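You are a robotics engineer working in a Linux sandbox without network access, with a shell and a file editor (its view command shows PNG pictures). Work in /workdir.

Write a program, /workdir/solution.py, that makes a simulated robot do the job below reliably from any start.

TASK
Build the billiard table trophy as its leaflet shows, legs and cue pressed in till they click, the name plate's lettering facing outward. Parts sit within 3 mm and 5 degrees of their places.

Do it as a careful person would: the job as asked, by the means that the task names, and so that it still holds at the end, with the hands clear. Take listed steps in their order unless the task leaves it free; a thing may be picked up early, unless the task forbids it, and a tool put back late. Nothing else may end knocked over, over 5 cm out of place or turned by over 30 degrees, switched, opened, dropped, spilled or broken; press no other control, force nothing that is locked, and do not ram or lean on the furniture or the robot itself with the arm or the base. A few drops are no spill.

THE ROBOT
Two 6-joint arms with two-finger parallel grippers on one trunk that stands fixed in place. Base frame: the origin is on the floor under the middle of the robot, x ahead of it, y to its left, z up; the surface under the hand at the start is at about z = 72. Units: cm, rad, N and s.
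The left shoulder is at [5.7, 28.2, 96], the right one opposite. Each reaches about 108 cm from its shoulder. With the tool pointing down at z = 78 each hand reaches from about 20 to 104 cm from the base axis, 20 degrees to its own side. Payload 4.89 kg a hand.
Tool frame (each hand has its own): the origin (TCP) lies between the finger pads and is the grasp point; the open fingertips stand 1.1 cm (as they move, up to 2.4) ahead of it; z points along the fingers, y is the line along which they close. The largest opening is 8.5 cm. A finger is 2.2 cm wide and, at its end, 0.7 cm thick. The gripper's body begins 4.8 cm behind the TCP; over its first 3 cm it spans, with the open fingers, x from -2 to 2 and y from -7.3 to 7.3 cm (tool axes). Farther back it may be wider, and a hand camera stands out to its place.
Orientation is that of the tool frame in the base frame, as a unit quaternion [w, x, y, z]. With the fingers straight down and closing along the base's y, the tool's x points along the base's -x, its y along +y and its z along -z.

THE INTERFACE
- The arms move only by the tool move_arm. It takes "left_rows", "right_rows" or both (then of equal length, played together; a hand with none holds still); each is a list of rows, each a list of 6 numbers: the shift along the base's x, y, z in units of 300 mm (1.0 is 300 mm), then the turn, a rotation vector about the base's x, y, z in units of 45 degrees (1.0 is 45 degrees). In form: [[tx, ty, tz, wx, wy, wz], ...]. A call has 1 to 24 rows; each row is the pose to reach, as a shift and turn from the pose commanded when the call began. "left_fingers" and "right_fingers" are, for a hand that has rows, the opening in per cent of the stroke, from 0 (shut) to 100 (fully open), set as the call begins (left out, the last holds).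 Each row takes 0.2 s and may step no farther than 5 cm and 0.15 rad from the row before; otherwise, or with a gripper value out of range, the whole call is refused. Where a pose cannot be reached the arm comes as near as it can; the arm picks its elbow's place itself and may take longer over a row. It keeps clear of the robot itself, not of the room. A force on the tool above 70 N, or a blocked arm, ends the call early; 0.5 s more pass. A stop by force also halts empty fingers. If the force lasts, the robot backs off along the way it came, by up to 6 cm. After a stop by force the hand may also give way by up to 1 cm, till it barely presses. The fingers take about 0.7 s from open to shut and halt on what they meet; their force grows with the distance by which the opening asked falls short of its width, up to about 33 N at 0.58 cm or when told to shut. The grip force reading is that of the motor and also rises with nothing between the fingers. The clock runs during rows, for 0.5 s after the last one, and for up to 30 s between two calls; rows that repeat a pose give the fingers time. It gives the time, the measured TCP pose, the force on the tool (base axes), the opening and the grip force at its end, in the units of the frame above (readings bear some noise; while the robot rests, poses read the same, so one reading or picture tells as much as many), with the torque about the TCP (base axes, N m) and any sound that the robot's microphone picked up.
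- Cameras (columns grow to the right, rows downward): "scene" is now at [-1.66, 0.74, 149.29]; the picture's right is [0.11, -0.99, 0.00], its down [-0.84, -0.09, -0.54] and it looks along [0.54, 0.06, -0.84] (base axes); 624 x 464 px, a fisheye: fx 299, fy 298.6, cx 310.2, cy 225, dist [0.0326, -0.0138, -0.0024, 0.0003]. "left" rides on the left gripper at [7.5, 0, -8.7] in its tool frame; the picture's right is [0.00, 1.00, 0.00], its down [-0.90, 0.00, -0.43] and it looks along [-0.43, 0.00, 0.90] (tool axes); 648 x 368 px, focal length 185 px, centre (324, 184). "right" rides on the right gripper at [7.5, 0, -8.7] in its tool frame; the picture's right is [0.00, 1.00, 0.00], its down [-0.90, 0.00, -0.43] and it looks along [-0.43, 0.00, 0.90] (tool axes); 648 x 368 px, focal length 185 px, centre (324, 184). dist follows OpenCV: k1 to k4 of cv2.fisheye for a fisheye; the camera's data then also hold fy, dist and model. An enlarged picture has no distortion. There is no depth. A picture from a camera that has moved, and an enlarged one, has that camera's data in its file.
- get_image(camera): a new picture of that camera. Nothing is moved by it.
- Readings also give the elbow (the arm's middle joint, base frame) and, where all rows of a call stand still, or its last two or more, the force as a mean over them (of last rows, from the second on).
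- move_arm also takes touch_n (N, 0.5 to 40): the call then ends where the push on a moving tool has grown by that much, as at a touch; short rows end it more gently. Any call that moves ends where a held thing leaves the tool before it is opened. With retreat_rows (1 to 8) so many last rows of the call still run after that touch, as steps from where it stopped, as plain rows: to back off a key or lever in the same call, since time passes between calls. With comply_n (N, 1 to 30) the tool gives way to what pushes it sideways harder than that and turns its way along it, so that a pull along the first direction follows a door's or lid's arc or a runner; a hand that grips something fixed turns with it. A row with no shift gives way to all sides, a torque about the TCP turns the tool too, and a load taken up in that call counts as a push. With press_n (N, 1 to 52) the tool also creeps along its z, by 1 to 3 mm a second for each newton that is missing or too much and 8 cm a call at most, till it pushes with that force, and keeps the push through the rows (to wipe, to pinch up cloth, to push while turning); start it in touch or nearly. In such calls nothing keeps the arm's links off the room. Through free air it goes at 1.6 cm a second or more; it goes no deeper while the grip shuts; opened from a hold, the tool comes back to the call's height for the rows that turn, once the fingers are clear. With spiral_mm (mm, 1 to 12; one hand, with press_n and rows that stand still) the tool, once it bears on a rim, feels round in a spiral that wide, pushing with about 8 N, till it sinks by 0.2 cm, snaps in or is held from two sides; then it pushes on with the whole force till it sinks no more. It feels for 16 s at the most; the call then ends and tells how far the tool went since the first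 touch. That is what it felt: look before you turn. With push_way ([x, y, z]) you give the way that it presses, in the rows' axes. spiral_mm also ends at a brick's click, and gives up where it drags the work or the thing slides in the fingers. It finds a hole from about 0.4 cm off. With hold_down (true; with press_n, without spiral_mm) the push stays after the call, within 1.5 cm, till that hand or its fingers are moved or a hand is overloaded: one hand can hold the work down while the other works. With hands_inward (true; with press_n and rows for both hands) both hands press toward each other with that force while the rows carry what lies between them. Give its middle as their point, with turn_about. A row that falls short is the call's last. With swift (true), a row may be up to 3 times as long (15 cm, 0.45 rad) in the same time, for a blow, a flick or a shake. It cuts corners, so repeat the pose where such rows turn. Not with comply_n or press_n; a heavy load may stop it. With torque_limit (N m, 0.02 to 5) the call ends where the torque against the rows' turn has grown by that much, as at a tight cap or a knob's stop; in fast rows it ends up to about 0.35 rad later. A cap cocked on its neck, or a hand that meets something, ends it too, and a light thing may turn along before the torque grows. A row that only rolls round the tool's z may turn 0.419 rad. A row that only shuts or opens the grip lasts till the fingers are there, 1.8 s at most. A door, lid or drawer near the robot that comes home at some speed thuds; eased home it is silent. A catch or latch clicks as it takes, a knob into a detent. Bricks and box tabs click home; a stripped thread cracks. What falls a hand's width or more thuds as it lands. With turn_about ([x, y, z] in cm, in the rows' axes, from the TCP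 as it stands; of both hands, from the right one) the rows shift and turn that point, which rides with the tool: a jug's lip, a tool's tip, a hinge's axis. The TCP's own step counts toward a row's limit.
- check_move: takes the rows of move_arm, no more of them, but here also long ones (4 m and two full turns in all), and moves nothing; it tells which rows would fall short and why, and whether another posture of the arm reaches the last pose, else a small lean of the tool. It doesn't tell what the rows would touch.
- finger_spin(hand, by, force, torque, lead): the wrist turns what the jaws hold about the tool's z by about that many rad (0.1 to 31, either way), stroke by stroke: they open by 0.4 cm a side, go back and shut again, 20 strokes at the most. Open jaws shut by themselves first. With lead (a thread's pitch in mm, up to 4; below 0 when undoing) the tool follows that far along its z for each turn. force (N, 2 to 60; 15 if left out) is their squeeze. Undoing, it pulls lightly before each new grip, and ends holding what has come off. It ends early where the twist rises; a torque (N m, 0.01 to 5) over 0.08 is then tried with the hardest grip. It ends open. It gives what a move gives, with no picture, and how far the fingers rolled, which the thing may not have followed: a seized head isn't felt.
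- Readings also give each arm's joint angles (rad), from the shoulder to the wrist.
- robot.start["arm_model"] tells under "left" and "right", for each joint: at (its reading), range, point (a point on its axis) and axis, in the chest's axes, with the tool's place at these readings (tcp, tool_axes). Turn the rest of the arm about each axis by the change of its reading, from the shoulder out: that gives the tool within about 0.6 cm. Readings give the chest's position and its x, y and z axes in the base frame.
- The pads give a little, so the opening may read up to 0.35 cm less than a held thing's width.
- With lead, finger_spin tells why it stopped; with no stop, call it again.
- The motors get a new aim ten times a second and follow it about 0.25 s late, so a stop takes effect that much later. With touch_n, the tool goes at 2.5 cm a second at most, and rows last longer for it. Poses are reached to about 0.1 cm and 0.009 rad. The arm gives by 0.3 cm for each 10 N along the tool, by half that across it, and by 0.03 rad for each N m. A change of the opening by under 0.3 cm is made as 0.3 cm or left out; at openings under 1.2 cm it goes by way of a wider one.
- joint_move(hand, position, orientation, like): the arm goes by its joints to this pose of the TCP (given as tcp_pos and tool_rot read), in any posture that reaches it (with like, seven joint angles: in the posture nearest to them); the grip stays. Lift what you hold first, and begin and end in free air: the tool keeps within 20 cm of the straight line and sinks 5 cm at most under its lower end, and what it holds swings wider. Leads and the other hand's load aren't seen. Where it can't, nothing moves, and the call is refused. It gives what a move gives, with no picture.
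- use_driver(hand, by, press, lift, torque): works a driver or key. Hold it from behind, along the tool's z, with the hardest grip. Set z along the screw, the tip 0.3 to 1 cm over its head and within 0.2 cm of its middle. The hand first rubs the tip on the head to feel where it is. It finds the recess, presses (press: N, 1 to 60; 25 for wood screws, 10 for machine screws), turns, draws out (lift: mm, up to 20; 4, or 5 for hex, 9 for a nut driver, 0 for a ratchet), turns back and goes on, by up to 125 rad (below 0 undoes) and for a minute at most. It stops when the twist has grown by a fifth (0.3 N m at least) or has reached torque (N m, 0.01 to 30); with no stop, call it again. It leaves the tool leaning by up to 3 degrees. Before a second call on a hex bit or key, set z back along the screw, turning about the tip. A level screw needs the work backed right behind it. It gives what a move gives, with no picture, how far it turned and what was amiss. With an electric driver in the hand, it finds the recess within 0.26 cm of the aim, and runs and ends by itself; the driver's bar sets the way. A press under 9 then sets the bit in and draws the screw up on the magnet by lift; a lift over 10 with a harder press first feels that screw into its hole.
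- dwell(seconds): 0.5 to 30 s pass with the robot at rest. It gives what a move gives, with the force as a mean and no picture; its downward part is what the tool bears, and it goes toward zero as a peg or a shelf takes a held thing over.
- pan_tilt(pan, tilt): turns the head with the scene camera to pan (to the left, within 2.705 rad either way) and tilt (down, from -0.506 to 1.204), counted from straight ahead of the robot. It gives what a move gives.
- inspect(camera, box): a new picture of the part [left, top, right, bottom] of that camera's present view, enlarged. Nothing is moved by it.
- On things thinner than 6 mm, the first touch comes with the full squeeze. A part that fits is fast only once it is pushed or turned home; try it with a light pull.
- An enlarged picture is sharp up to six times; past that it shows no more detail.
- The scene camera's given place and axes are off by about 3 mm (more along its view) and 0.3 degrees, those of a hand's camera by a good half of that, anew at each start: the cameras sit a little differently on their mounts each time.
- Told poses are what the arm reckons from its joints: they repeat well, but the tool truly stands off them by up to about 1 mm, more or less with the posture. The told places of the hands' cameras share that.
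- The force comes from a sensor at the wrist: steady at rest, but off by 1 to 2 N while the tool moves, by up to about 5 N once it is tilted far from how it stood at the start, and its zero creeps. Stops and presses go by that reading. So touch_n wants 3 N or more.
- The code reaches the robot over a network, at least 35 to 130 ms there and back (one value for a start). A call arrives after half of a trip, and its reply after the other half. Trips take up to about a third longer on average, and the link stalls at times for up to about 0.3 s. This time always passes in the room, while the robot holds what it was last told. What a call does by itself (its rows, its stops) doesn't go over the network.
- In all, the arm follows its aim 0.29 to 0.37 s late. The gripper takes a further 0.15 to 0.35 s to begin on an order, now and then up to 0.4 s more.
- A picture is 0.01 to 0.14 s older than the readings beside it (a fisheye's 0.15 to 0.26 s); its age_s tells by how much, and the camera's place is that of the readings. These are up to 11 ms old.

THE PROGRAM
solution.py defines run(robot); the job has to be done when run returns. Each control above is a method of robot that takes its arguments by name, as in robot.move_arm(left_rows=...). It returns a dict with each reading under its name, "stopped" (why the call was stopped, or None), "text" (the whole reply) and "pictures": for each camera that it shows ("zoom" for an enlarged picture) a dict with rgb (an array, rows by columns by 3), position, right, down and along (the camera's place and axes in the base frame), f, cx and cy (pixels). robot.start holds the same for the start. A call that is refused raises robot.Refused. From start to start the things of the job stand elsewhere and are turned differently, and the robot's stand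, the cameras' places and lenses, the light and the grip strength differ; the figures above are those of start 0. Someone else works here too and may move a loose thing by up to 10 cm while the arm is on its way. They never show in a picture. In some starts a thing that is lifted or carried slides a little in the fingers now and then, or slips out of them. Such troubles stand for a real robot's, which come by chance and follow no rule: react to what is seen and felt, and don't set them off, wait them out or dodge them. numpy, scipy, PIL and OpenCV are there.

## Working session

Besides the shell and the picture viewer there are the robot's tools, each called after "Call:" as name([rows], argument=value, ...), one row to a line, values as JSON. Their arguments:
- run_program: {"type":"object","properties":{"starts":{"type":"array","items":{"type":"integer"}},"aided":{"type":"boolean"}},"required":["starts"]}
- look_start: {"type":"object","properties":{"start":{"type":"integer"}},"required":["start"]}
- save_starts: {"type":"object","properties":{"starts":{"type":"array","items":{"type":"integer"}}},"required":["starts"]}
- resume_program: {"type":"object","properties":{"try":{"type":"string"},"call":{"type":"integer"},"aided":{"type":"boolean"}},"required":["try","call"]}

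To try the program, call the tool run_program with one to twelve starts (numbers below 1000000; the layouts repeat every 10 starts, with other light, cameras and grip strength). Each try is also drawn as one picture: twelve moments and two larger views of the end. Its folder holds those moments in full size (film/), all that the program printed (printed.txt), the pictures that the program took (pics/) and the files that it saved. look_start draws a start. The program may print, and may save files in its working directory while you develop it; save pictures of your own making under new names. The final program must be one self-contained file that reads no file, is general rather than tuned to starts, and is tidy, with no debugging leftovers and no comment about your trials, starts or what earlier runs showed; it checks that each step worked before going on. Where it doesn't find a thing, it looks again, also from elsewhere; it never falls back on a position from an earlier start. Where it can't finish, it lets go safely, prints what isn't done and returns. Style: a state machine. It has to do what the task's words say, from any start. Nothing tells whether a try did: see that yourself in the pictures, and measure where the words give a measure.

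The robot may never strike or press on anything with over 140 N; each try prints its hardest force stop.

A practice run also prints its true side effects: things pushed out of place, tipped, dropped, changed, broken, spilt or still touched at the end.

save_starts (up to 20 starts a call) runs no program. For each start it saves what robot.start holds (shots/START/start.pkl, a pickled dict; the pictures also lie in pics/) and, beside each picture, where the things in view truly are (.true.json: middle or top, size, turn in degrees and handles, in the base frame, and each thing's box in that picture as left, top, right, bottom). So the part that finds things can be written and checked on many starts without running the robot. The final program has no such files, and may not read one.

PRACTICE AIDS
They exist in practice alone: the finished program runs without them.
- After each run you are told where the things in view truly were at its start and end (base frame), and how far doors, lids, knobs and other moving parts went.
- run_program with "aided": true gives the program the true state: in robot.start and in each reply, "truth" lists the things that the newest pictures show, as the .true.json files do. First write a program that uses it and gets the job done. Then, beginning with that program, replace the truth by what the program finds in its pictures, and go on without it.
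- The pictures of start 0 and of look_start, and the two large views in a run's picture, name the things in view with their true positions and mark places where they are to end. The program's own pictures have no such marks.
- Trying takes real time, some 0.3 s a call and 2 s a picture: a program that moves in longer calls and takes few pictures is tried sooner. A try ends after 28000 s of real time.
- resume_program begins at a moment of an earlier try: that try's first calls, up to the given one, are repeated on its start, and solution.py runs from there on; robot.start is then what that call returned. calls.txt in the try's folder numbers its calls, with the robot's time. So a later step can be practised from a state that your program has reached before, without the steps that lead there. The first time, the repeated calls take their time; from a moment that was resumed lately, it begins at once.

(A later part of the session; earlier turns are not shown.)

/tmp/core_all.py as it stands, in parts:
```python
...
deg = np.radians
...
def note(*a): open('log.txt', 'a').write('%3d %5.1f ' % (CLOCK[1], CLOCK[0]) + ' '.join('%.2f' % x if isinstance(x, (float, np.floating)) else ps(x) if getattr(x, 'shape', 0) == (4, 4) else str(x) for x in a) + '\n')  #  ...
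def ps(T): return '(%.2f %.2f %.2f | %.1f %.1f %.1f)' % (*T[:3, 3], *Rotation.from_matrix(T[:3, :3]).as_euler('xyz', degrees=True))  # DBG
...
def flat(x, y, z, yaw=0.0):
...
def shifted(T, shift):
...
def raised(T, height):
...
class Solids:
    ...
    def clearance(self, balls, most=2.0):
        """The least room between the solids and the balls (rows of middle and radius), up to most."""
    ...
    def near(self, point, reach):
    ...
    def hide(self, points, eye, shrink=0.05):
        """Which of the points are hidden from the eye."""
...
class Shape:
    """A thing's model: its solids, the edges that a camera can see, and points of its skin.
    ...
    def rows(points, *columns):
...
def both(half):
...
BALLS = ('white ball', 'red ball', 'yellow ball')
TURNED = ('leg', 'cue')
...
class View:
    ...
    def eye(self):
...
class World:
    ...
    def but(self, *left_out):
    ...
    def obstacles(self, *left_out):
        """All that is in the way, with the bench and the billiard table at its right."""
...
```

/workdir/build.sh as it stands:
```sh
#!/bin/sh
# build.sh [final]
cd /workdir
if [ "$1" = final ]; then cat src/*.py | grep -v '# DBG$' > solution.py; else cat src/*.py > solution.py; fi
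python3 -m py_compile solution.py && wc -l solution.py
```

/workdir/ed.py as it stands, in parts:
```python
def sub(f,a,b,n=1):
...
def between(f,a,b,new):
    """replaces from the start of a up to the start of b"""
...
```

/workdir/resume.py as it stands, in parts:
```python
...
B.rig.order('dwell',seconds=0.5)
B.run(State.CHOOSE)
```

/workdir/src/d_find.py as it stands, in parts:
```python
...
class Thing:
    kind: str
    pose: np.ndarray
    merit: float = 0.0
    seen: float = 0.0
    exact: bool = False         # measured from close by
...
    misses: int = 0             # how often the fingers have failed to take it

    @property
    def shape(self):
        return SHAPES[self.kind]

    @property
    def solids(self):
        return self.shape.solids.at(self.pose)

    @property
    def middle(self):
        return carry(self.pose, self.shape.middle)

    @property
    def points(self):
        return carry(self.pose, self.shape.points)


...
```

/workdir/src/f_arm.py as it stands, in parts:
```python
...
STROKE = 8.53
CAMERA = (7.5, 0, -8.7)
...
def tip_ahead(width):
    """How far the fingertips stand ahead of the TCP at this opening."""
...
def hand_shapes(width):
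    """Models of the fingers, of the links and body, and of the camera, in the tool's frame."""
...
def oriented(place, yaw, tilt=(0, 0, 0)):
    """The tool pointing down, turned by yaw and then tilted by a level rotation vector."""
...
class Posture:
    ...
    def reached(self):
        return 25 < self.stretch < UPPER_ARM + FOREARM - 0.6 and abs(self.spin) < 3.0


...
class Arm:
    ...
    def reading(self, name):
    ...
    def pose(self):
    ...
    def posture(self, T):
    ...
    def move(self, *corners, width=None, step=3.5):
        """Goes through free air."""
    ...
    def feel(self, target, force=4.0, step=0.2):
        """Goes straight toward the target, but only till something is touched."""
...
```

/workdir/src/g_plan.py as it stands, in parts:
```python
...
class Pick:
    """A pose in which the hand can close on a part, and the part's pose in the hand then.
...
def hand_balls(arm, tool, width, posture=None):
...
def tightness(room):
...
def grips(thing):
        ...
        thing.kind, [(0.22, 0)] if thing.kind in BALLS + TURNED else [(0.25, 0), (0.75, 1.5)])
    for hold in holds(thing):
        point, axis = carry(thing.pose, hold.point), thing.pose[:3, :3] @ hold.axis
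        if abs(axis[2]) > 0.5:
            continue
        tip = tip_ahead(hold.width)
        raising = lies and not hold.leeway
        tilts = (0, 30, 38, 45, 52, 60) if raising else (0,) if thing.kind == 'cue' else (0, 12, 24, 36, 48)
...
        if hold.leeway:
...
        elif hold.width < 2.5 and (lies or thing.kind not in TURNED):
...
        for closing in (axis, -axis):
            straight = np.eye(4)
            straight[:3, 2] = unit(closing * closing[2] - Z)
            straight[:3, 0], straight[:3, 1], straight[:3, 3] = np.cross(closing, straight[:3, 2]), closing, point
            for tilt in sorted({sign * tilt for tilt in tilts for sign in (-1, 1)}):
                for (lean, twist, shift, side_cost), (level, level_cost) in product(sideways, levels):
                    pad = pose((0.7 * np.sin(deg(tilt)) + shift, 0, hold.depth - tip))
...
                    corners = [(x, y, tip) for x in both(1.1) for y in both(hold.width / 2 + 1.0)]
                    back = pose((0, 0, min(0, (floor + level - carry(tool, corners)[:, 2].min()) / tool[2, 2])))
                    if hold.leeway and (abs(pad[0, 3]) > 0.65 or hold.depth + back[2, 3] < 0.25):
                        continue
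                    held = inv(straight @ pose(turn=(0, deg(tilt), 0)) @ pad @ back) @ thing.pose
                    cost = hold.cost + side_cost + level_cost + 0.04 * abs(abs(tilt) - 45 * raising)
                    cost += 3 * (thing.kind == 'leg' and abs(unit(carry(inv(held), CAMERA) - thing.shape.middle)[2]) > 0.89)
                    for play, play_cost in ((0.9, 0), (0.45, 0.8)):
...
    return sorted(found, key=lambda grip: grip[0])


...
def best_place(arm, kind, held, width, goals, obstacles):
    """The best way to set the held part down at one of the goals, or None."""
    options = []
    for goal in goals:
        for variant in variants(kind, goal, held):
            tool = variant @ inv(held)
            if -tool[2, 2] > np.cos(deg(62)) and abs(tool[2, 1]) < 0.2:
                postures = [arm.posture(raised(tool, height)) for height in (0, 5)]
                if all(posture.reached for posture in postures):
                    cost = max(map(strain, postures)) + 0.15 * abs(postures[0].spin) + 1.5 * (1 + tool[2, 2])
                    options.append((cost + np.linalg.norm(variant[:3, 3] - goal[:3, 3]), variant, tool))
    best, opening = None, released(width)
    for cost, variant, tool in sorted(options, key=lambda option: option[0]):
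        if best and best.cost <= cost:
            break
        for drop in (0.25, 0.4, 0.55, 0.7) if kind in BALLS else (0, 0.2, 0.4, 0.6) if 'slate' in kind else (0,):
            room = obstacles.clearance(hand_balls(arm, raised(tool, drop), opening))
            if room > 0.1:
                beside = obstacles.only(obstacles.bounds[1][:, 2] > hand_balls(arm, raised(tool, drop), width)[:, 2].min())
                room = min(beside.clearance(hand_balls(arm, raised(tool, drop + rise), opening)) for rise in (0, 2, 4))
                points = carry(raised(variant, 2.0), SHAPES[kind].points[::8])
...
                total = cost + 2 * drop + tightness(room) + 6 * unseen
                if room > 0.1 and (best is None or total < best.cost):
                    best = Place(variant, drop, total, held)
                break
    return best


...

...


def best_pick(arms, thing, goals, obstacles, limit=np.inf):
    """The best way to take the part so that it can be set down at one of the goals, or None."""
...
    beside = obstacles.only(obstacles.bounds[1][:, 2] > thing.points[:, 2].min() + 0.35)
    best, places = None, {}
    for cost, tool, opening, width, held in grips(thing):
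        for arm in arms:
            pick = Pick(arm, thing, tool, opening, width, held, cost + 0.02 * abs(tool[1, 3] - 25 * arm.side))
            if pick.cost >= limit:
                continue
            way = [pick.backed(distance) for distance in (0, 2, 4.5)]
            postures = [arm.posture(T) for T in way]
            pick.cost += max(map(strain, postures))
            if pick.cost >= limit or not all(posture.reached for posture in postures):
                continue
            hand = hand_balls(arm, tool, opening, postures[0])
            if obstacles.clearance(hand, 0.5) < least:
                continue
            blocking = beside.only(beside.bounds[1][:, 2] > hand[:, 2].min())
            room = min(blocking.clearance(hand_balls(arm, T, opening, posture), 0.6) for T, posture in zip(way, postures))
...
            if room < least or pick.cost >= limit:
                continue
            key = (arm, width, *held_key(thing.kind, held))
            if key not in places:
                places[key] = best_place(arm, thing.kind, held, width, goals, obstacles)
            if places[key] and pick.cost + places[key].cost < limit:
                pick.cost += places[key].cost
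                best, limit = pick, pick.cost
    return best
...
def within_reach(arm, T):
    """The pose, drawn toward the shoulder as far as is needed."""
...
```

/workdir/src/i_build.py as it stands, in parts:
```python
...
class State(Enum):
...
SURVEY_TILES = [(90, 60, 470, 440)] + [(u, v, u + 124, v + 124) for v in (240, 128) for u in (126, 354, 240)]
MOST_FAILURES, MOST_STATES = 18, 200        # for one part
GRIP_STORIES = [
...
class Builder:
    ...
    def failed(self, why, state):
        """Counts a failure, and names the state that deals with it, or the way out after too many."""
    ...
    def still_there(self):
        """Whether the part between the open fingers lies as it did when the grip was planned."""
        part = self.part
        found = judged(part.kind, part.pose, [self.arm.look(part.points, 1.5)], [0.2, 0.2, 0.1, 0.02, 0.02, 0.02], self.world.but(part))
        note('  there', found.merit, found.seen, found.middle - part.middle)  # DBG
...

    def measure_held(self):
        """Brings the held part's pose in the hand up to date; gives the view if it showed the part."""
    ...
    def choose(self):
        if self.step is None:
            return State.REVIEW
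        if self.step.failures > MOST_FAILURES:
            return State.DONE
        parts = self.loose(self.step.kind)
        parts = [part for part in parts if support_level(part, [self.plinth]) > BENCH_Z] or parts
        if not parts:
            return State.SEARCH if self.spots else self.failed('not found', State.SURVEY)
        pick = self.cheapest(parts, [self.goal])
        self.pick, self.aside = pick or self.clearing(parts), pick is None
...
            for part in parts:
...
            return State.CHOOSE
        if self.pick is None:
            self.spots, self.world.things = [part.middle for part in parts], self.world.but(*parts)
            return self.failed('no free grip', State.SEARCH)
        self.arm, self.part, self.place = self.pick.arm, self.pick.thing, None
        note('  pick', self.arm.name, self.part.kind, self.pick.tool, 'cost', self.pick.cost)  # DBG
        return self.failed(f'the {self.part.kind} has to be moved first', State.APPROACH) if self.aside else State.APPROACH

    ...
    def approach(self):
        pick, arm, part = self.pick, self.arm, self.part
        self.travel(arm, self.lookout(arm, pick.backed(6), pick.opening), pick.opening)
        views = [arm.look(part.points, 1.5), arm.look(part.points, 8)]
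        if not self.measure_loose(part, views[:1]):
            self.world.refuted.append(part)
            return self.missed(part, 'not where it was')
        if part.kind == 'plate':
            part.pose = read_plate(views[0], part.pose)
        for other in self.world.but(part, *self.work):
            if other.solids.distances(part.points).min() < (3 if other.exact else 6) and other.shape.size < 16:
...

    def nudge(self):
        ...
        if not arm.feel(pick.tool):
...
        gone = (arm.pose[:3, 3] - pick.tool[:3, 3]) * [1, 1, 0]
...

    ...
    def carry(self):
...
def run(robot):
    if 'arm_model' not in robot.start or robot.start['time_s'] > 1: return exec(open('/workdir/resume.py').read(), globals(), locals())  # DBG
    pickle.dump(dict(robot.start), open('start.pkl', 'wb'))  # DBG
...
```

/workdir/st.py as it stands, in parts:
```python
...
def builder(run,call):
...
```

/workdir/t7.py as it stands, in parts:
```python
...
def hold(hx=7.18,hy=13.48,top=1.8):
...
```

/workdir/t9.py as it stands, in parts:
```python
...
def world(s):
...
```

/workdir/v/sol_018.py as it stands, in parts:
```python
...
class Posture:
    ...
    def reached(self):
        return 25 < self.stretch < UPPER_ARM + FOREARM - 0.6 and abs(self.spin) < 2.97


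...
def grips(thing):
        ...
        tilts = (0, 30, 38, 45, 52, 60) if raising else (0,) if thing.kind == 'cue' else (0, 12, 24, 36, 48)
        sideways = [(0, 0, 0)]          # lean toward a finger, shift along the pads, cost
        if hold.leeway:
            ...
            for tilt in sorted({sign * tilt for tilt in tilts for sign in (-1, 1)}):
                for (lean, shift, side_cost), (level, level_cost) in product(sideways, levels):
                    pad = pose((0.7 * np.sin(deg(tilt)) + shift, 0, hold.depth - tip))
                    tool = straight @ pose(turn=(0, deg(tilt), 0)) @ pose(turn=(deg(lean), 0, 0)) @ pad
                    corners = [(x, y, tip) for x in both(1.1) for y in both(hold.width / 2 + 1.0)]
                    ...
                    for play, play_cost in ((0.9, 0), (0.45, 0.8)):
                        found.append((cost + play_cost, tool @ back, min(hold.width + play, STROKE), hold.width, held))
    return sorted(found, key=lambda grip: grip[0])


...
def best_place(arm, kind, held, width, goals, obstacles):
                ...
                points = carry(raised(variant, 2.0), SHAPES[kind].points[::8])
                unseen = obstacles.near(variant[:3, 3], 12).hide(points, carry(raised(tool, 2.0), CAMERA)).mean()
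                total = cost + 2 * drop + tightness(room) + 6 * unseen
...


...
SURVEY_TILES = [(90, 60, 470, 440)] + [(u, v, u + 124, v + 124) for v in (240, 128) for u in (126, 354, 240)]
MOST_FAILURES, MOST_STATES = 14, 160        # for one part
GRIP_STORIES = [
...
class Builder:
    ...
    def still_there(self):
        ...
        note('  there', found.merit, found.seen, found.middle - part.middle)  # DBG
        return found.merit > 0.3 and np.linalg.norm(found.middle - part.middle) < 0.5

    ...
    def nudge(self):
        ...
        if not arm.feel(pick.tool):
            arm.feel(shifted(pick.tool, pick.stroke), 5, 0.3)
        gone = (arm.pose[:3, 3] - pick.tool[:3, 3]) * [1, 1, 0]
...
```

```bash
cd /workdir
cat > e1.py <<'EOF'
from ed import *
sub('f','abs(self.spin) < 2.97','abs(self.spin) < 3.0')
between('g',"        sideways = [(0, 0, 0)]","        for closing in (axis","""        sideways = [(0, 0, 0, 0)]       # lean toward a finger, twist, shift along the pads, cost
        if hold.leeway:
            sideways += [(0, 0, shift, 1.0) for shift in both(hold.leeway)]
        if thing.kind in BALLS:
            sideways += [(lean, 0, 0, 2.5) for lean in both(12)]
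        elif hold.width < 2.5 and (lies or thing.kind not in TURNED):
            sideways += [(lean, 0, 0, 2.5) for lean in both(9)]
        if 'slate' in thing.kind:
            sideways += [(0, twist, 0, 0.4 * abs(twist)) for twist in (-9, -5, 5, 9)]
""")
sub('g',"for (lean, shift, side_cost), (level","for (lean, twist, shift, side_cost), (level")
sub('g',"tool = straight @ pose(turn=(0, deg(tilt), 0)) @ pose(turn=(deg(lean), 0, 0)) @ pad","tool = straight @ flat(0, 0, 0, deg(twist)) @ pose(turn=(0, deg(tilt), 0)) @ pose(turn=(deg(lean), 0, 0)) @ pad")
sub('g',"found.append((cost + play_cost, tool @ back, min(hold.width + play, STROKE), hold.width, held))",
 "opening = min(hold.width + play + 0.05 * abs(twist), STROKE)\n                        found.append((cost + play_cost, tool @ back, opening, hold.width, held))")
# margins
sub('g','''def best_pick(arms, thing, goals, obstacles, limit=np.inf):
    """The best way to take the part so that it can be set down at one of the goals, or None."""
    least = (0.03 if thing.exact else -0.2) + 0.12 * max(0, thing.misses - 1)
''','''def hidden_share(points, eye, obstacles):
    return obstacles.near(points[0], 16).hide(points, eye).mean()


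def best_pick(arms, thing, goals, obstacles, limit=np.inf):
    """The best way to take the part so that it can be set down at one of the goals, or None."""
    least = (0.03 if thing.exact and not thing.hemmed else -0.2) + 0.1 * thing.misses - 0.1 * thing.hemmed
''')
sub('g',"            pick.cost += tightness(room)\n","            pick.cost += tightness(room) + 3 * hidden_share(thing.points[::8], carry(way[1], CAMERA), beside)\n")
sub('g',"unseen = obstacles.near(variant[:3, 3], 12).hide(points, carry(raised(tool, 2.0), CAMERA)).mean()","unseen = hidden_share(points, carry(raised(tool, 2.0), CAMERA), obstacles)")
sub('d',"    misses: int = 0 ","    hemmed: bool = False        # no grip has room to spare, so one that may brush a neighbour is tried\n    misses: int = 0 ")
between('i',"        if self.pick is None:\n            self.spots, self.world.things","        self.arm, self.part, self.place =","""        if self.pick is None and not all(part.hemmed for part in parts):
            for part in parts:
                part.hemmed = True
            return State.CHOOSE
        if self.pick is None:
            self.spots, self.world.things = [part.middle for part in parts], self.world.but(*parts)
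            return self.failed('no free grip', State.SEARCH)
""")
sub('i',"return found.merit > 0.3 and np.linalg.norm(found.middle - part.middle) < 0.5","return found.seen < 0.25 or (found.merit > 0.3 and np.linalg.norm(found.middle - part.middle) < 0.5)")
sub('i',"MOST_FAILURES, MOST_STATES = 14, 160 ","MOST_FAILURES, MOST_STATES = 18, 200 ")
sub('i',"arm.feel(shifted(pick.tool, pick.stroke), 5, 0.3)","arm.feel(shifted(pick.tool, pick.stroke), 10, 0.3)\n            note('  nudge force', arm.reading('ft_force'))  # DBG")
EOF
PYTHONPATH=. python3 e1.py && ./build.sh; sed -n '/^def best_nudge/,/^def held_key/p' src/g_plan.py
```

```text
2130 solution.py
def best_nudge(arms, thing, obstacles, area):
    """The best way to push a hemmed-in part along to where there is room round it, or None."""
    floor, fingers, best = thing.points[:, 2].min(), hand_shapes(0.0)[0].points, None
    beside = obstacles.only(obstacles.bounds[1][:, 2] > floor + 0.35)
    ways = sorted(strokes(arms, thing, beside, area), key=lambda way: way[1].min())
    for (yaw, costs), tilt, spin, arm in product(ways, (0, -20, 20, -38, 38), np.arange(8) * deg(45), arms):
        if costs.min() + 0.02 * abs(tilt) >= (best.cost if best else -0.2):
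            continue
        way = flat(0, 0, 0, yaw)[:3, 0]
        tool = oriented(thing.middle, yaw + spin) @ pose(turn=(0, deg(tilt), 0)) @ pose(-tip_ahead(0.0) * Z)
        tool = raised(tool, floor + 0.3 - carry(tool, fingers)[:, 2].min())
        if not arm.posture(tool).reached:
            continue
        while thing.solids.clearance(Shape.rows(carry(tool, fingers), [0])) < 0.35:
            tool = shifted(tool, -0.3 * way)
        path = [raised(tool, 5), raised(tool, 2.5)] + [shifted(tool, length * way) for length in range(costs.argmin() + 1)]
        free = list(takewhile(lambda T: arm.posture(T).reached and beside.clearance(hand_balls(arm, T, 0.0), 0.3) > 0.15, path))
        if len(free) > 4:
            length = 2 + costs[2:len(free) - 2].argmin()
            cost = costs[length] + 0.02 * abs(tilt) + 0.3 * abs(np.sin(2 * spin))
            if cost < (best.cost if best else -0.2):
                best = Pick(arm, thing, tool, 0.0, 0.0, np.eye(4), cost, (length + 0.3) * way)
    return best


def held_key(kind, held):
```

```bash
cd /workdir; cat > e2.py <<'EOF'
from ed import *
between('g',"    for (yaw, costs), tilt, spin, arm in product(ways","def held_key",'''    for (yaw, costs), tilt, spin, side, arm in product(ways, (0, -20, 20, -38, 38), np.arange(8) * deg(45), (0, -0.7, 0.7), arms):
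        cost = 0.02 * abs(tilt) + 0.3 * abs(np.sin(2 * spin)) + 0.1 * abs(side)
        if costs.min() + cost >= limit:
            continue
        way, across = flat(0, 0, 0, yaw)[:3, :2].T
        tool = oriented(thing.middle + side * across, yaw + spin) @ pose(turn=(0, deg(tilt), 0)) @ pose(-tip_ahead(0.0) * Z)
        tool = raised(tool, floor + 0.3 - carry(tool, fingers)[:, 2].min())
        if not arm.posture(tool).reached:
            continue
        while thing.solids.clearance(Shape.rows(carry(tool, fingers), [0])) < 0.35:
            tool = shifted(tool, -0.3 * way)
        tips = carry(tool, fingers[fingers[:, 2] > tip_ahead(0.0) - 1])
        cost += 0.5 * max(0, (tips @ way).max() - (thing.points @ way).min())       # beside the part, the fingers wedge it
        path = [raised(tool, 5), raised(tool, 2.5)] + [shifted(tool, length * way) for length in range(costs.argmin() + 1)]
        free = list(takewhile(lambda T: arm.posture(T).reached and beside.clearance(hand_balls(arm, T, 0.0), 0.3) > 0.15, path))
        if len(free) > 4:
            length = 2 + costs[2:len(free) - 2].argmin()
            if costs[length] + cost < limit:
                best = Pick(arm, thing, tool, 0.0, 0.0, np.eye(4), costs[length] + cost, (length + 0.3) * way)
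                limit = best.cost
    return best


''')
sub('g',"hand_shapes(0.0)[0].points, None\n","hand_shapes(0.0)[0].points, None\n    limit = 1.0 if thing.hemmed else -0.2\n")
sub('i',"""        pick, arm, part = self.pick, self.arm, self.part
        if self.measure_held() is None:
""","""        pick, arm, part = self.pick, self.arm, self.part
        for _ in range(4):
            points = carry(arm.pose @ pick.held, part.shape.points[::8])
            if hidden_share(points, carry(arm.pose, CAMERA), self.world.obstacles(part)) > 0.4:
                arm.move(within_reach(arm, raised(arm.pose, 2)), step=0.7)
        if self.measure_held() is None:
""")
EOF
PYTHONPATH=. python3 e2.py && ./build.sh; cat > t23.py <<'EOF'
from t21 import *
for run,call in (('018_start9',285),('018_start5',490),('018_start7',231),('018_start7',294)):
    B=builder(run,call); B.failed=lambda why,state:state
    t0=time.time()
    for i in range(3):
        st=B.choose()
        if st is not C.State.CHOOSE: break
    p=B.pick
    print(run,st,B.aside,'%.1fs'%(time.time()-t0), p and (p.arm.name,p.thing.kind,p.thing.hemmed,C.ps(p.tool),p.cost,p.opening,p.stroke))
EOF
python3 t23.py; ls runs/018_start7/state*
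```

```text
2138 solution.py
018_start9 State.APPROACH False 0.3s ('left', 'end slate', False, '(94.78 13.90 74.25 | 179.9 -12.0 -0.0)', np.float64(3.753515741542291), np.float64(6.86), None)
018_start5 State.APPROACH False 2.1s ('left', 'white ball', False, '(102.94 36.55 75.21 | 168.0 12.0 165.0)', np.float64(8.676236505570206), 3.1, None)
018_start7 State.APPROACH True 4.0s ('left', 'leg', False, '(70.51 8.88 74.79 | 180.0 0.0 90.0)', np.float64(-3.9516488130127545), 0.0, array([-12.3,   0. ,   0. ]))
018_start7 State.APPROACH False 0.7s ('right', 'leg', False, '(59.23 9.39 75.01 | -171.0 -45.0 -28.2)', np.float64(7.445795562205374), 3.17, None)
runs/018_start7/state119.pkl
runs/018_start7/state164.pkl
runs/018_start7/state192.pkl
runs/018_start7/state231.pkl
runs/018_start7/state252.pkl
runs/018_start7/state273.pkl
runs/018_start7/state28.pkl
runs/018_start7/state294.pkl
runs/018_start7/state319.pkl
runs/018_start7/state342.pkl
runs/018_start7/state347.pkl
runs/018_start7/state367.pkl
runs/018_start7/state404.pkl
runs/018_start7/state432.pkl
runs/018_start7/state463.pkl
runs/018_start7/state490.pkl
runs/018_start7/state50.pkl
runs/018_start7/state516.pkl
runs/018_start7/state545.pkl
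runs/018_start7/state572.pkl
runs/018_start7/state597.pkl
runs/018_start7/state628.pkl
runs/018_start7/state654.pkl
runs/018_start7/state709.pkl
runs/018_start7/state719.pkl
runs/018_start7/state777.pkl
runs/018_start7/state787.pkl
runs/018_start7/state86.pkl
runs/018_start7/state91.pkl
```

```bash
cd /workdir; cat > e3.py <<'EOF'
from ed import *
between('g',"        while thing.solids.clearance(Shape.rows(carry(tool, fingers), [0])) < 0.35:","        path = [raised",'''        while thing.solids.clearance(Shape.rows(carry(tool, fingers), [0])) < -0.1:
            tool = shifted(tool, -0.3 * way)
        tips = carry(tool, fingers[fingers[:, 2] > tip_ahead(0.0) - 1])
        cost += 0.5 * max(0, (tips @ way).max() - (thing.points @ way).min())       # beside the part, the fingers wedge it
        while thing.solids.clearance(Shape.rows(carry(tool, fingers), [0])) < 0.35:
            tool = shifted(tool, -0.3 * way)
''')
EOF
PYTHONPATH=. python3 e3.py && ./build.sh; python3 t23.py; echo "018_start7 231" > resume.txt
```

```text
2140 solution.py
018_start9 State.APPROACH False 0.3s ('left', 'end slate', False, '(94.78 13.90 74.25 | 179.9 -12.0 -0.0)', np.float64(3.753515741542291), np.float64(6.86), None)
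018_start5 State.APPROACH False 2.0s ('left', 'white ball', False, '(102.94 36.55 75.21 | 168.0 12.0 165.0)', np.float64(8.676236505570206), 3.1, None)
018_start7 State.APPROACH True 4.3s ('left', 'leg', False, '(71.11 8.18 74.79 | 180.0 0.0 90.0)', np.float64(-3.7599686967313652), 0.0, array([-12.3,   0. ,   0. ]))
018_start7 State.APPROACH False 0.6s ('right', 'leg', False, '(59.23 9.39 75.01 | -171.0 -45.0 -28.2)', np.float64(7.445795562205374), 3.17, None)
```

```bash
cd /workdir; python3 - <<'EOF'
s=open('resume.py').read()
s=s.replace("B.run(State.CHOOSE)\n","""_args=open('/workdir/resume.txt').read().split()[2:]
if _args:
    _n=B.steps.index(B.step)+int(_args[0]); _choose=B.choose
    B.choose=lambda B=B,_n=_n,_choose=_choose: State.DONE if B.step is not None and B.steps.index(B.step)>=_n else _choose()
if len(_args)>1: exec(open('/workdir/faults/%s.py'%_args[1]).read(),globals(),locals())
B.run(State.CHOOSE)
""")
open('resume.py','w').write(s)
EOF
mkdir -p faults; echo "018_start7 231 1" > resume.txt
```

```text
(no output)
```

Call:
resume_program(try="018_start7", call=231)

```text
start 7: the program ran to its end; ended at 491 s after 64 calls; force stops 0; side effects: none; picture: runs/019_start7/film.png
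truly, at the start (base frame, cm): marble trophy plinth middle [68.2, -5.3, 73.3], turned -90.0 degrees; pinned trophy beam middle [59.9, -27.9, 73.9], turned -92.0 degrees; end slate middle [85.8, 3.7, 72.4], turned -91.0 degrees; short cushion rail middle [80.1, -28.8, 72.7], turned -2.0 degrees; long cushion rail middle [41.3, -10.4, 72.7], turned -50.0 degrees; pinned trophy beam middle [64.8, -29.4, 73.9], turned -81.0 degrees; end slate middle [84.4, -15.8, 72.4], turned 155.0 degrees; short cushion rail middle [94.0, -32.1, 72.7], turned 87.0 degrees; long cushion rail middle [73.4, -30.0, 72.7], turned 72.0 degrees; middle slate middle [84.1, -4.9, 72.4], turned -87.0 degrees; white trophy ball middle [78.5, -9.0, 73.1], turned 92.0 degrees; red trophy ball middle [88.6, 29.0, 73.1], turned -129.0 degrees; yellow trophy ball middle [51.8, 3.3, 73.1], turned 90.0 degrees; brass name plate middle [79.8, 17.5, 74.3], turned -90.0 degrees; turned trophy leg middle [91.8, 22.1, 73.1], turned 89.0 degrees; turned trophy leg middle [66.3, 8.9, 73.1], turned -111.0 degrees
truly, at the end (base frame, cm): marble trophy plinth middle [68.2, -5.3, 73.3], turned -90.0 degrees; pinned trophy beam middle [59.9, -27.9, 73.9], turned -92.0 degrees; end slate middle [85.8, 3.7, 72.4], turned -91.0 degrees; short cushion rail middle [80.1, -28.8, 72.7], turned -2.0 degrees; long cushion rail middle [41.3, -10.4, 72.7], turned -50.0 degrees; pinned trophy beam middle [64.8, -29.4, 73.9], turned -81.0 degrees; end slate middle [84.4, -15.8, 72.4], turned 155.0 degrees; short cushion rail middle [94.0, -32.1, 72.7], turned 87.0 degrees; long cushion rail middle [73.4, -30.0, 72.7], turned 72.0 degrees; middle slate middle [84.1, -4.9, 72.4], turned -87.0 degrees; white trophy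 ball middle [78.5, -9.0, 73.1], turned 92.0 degrees; red trophy ball middle [88.6, 29.0, 73.1], turned -129.0 degrees; yellow trophy ball middle [51.8, 3.3, 73.1], turned 90.0 degrees; brass name plate middle [79.8, 17.5, 74.3], turned -90.0 degrees; turned trophy leg middle [65.2, 1.3, 76.5], turned -163.0 degrees; turned trophy leg middle [65.2, -11.9, 76.5], turned 105.0 degrees
front right leg: the leg has to be moved first
Not done: rear beam, front beam, left slate, right slate, middle slate, left rail, right rail, rear rail, front rail, white ball, red ball, yellow ball, cue, name plate
```

```bash
cd /workdir; cut -c1-170 runs/019_start7/log.txt
```

```text
232 391.5 == CHOOSE front right leg
232 391.5   pick left leg (71.11 8.18 74.79 | 180.0 0.0 90.0) cost -3.76
232 391.5 !! the leg has to be moved first
232 391.5 == APPROACH 
235 398.3   near leg (68.86 7.10 73.12 | 0.2 89.1 145.9) merit 0.78 moved [-0.01 -0.03 -0.01] free 0.78 [-0. -0. -0.]
235 398.3   pick (71.10 8.15 74.78 | 180.0 0.0 90.0) cost -3.78 open 0.00 [-12.3   0.    0. ]
235 398.3 == NUDGE 
241 417.9   nudge force [0.1, 0.1, -0.6]
241 417.9   nudged [-12.35   0.04  -0.  ] -0.06 [0.1, 0.1, -0.6]
242 421.0 == SEARCH 
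252 423.9   found leg (57.29 6.18 73.08 | 0.0 89.0 122.2) 0.76
252 423.9 == CHOOSE front right leg
252 423.9   pick left leg (54.51 10.60 74.73 | 180.0 -45.0 -57.8) cost 0.72
252 423.9 == APPROACH 
256 432.9   near leg (57.27 6.16 73.08 | 0.0 89.1 122.0) merit 0.75 moved [-0.01 -0.01 -0.01] free 0.75 [ 0.   -0.   -0.01]
256 432.9   pick (54.50 10.59 74.72 | 180.0 -45.0 -58.0) cost 0.72 open 3.17 None
256 432.9 == GRASP 
263 442.6   there 0.61 1.00 [-0.    0.01  0.01]
264 444.3   down (-0.02 -0.01 0.00 | 0.5 0.0 -0.0) width 2.26 2.27 30.50 [3.7, -3.5, -0.1]
265 446.4 == CARRY 
266 446.4   held 0 [0.83 0.83 0.83] (0.02 -0.02 -0.04 | -0.5 0.0 0.5)
266 446.4   place (63.96 -11.13 78.62 | -179.1 44.2 150.6) drop 0 cost 0.43
268 454.2 == ALIGN 
269 454.2   held 0 [0.89 0.89 0.67] (-0.08 0.01 -0.01 | 0.1 -0.3 -0.1)
270 454.2   work q 0.94 moved (0.03 -0.01 0.03 | -0.0 0.0 -0.0)
275 460.9   aligned [-0.05  0.05  1.71]
275 460.9 == INSERT 
276 463.6   insert 4.00 left 0.16 [ 0.01 -0.02  0.16] [2.7, -3.4, -0.3]
277 463.6   held 0 [0.89 0.89 0.74] (0.05 -0.02 0.01 | 0.1 0.3 -0.1)
278 463.6   work q 0.93 moved (0.02 -0.01 -0.01 | 0.0 0.0 0.0)
278 463.6   gauged [-0.03  0.    0.13]
278 463.6 == RELEASE 
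280 467.8 == CHECK 
283 469.5   work q 0.91 moved (-0.02 -0.00 0.01 | -0.0 -0.0 0.0)
283 469.5   placed (-0.03 -0.04 0.17 | -0.2 0.1 -0.0) merit 0.88 [-0.04  0.03  0.17]
283 469.5 == PRESS 
286 477.0     push 81.16 0.00 1.21
287 478.9     HEARD snap
287 478.9     push 81.05 7.40 1.21
288 480.0   pressed True felt 0.00
289 481.5 == CHECK 
292 483.4   work q 0.86 moved (-0.01 0.00 0.01 | 0.0 0.0 0.0)
292 483.4   placed (-0.03 -0.05 0.09 | -0.3 0.1 -0.0) merit 0.68 [-0.05  0.03  0.09]
292 483.4 == CHOOSE rear beam
```

```bash
cd /workdir; awk '/CHOOSE name plate/{f=1} f' runs/016_start0/log.txt | grep -v review | cut -c1-150 | head -50
```

```text
617 975.7 == CHOOSE name plate
617 975.7   pick left plate (79.85 32.47 75.49 | -179.9 12.0 179.9) cost 0.71
617 975.7 == APPROACH 
620 979.9   near plate (79.78 32.49 72.31 | 0.0 0.0 -90.0) merit 0.80 moved [0.01 0.02 0.05] free 0.81 [-0. -0.  0.]
620 979.9   lettering (2.5, 3.5) 0.20
620 979.9   pick (79.86 32.49 75.54 | 179.9 12.0 -180.0) cost 0.71 open 8.53
620 979.9 == GRASP 
627 991.6   down (0.02 -0.02 0.04 | -0.3 -0.1 -0.0) width 8.00 8.00 32.50 [-0.7, -0.5, 1.0]
628 993.8 == CARRY 
629 993.8   held 0 [0.92 0.93 0.93] (-0.00 0.03 -0.10 | 0.3 -0.8 -0.0)
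629 993.8   place (63.10 10.53 76.30 | 179.8 11.3 -179.1) drop 0 cost 0.08
631 1003.8 == ALIGN 
632 1003.8   held 0 [0.93 0.93 0.93] (-0.01 -0.03 0.00 | 0.2 -0.3 0.3)
633 1003.8   work q 0.89 moved (0.04 0.02 -0.04 | -0.1 0.1 0.1)
638 1011.0   aligned [-0.01 -0.01  1.92  0.03 -0.01  1.9 ]
638 1011.0 == INSERT 
639 1014.2   insert 4.00 left 0.02 [ 0.02 -0.06 -0.02 -0.01 -0.06  0.02] [-0.4, -0.1, 1.2]
640 1014.2   held 2 [0.51 0.51 0.72] (0.14 -0.00 0.40 | 0.0 15.8 0.2)
641 1014.2   work q 0.85 moved (-0.02 -0.01 0.02 | 0.2 -0.1 -0.1)
641 1014.2   gauged [-0.68 -0.1  -0.28 -0.71 -0.1  -0.25]
641 1014.2 == RELEASE 
643 1018.4 == CHECK 
646 1019.6   work q 0.84 moved (-0.00 -0.01 -0.02 | -0.1 -0.0 -0.0)
646 1019.6   placed (0.07 -0.05 -0.09 | -0.5 0.2 0.1) merit 0.81 [-0.05 -0.07 -0.08 -0.04 -0.07 -0.1 ]
646 1019.6   lettering (2.5, 3.5) 0.18
646 1019.6 == CHOOSE 
646 1019.6 == REVIEW 
651 1021.9   work q 0.74 moved (-0.05 -0.02 0.05 | 0.0 0.1 0.2)
```

```bash
cd /workdir; ./build.sh; cp solution.py v/sol_020.py
```

```text
2140 solution.py
```

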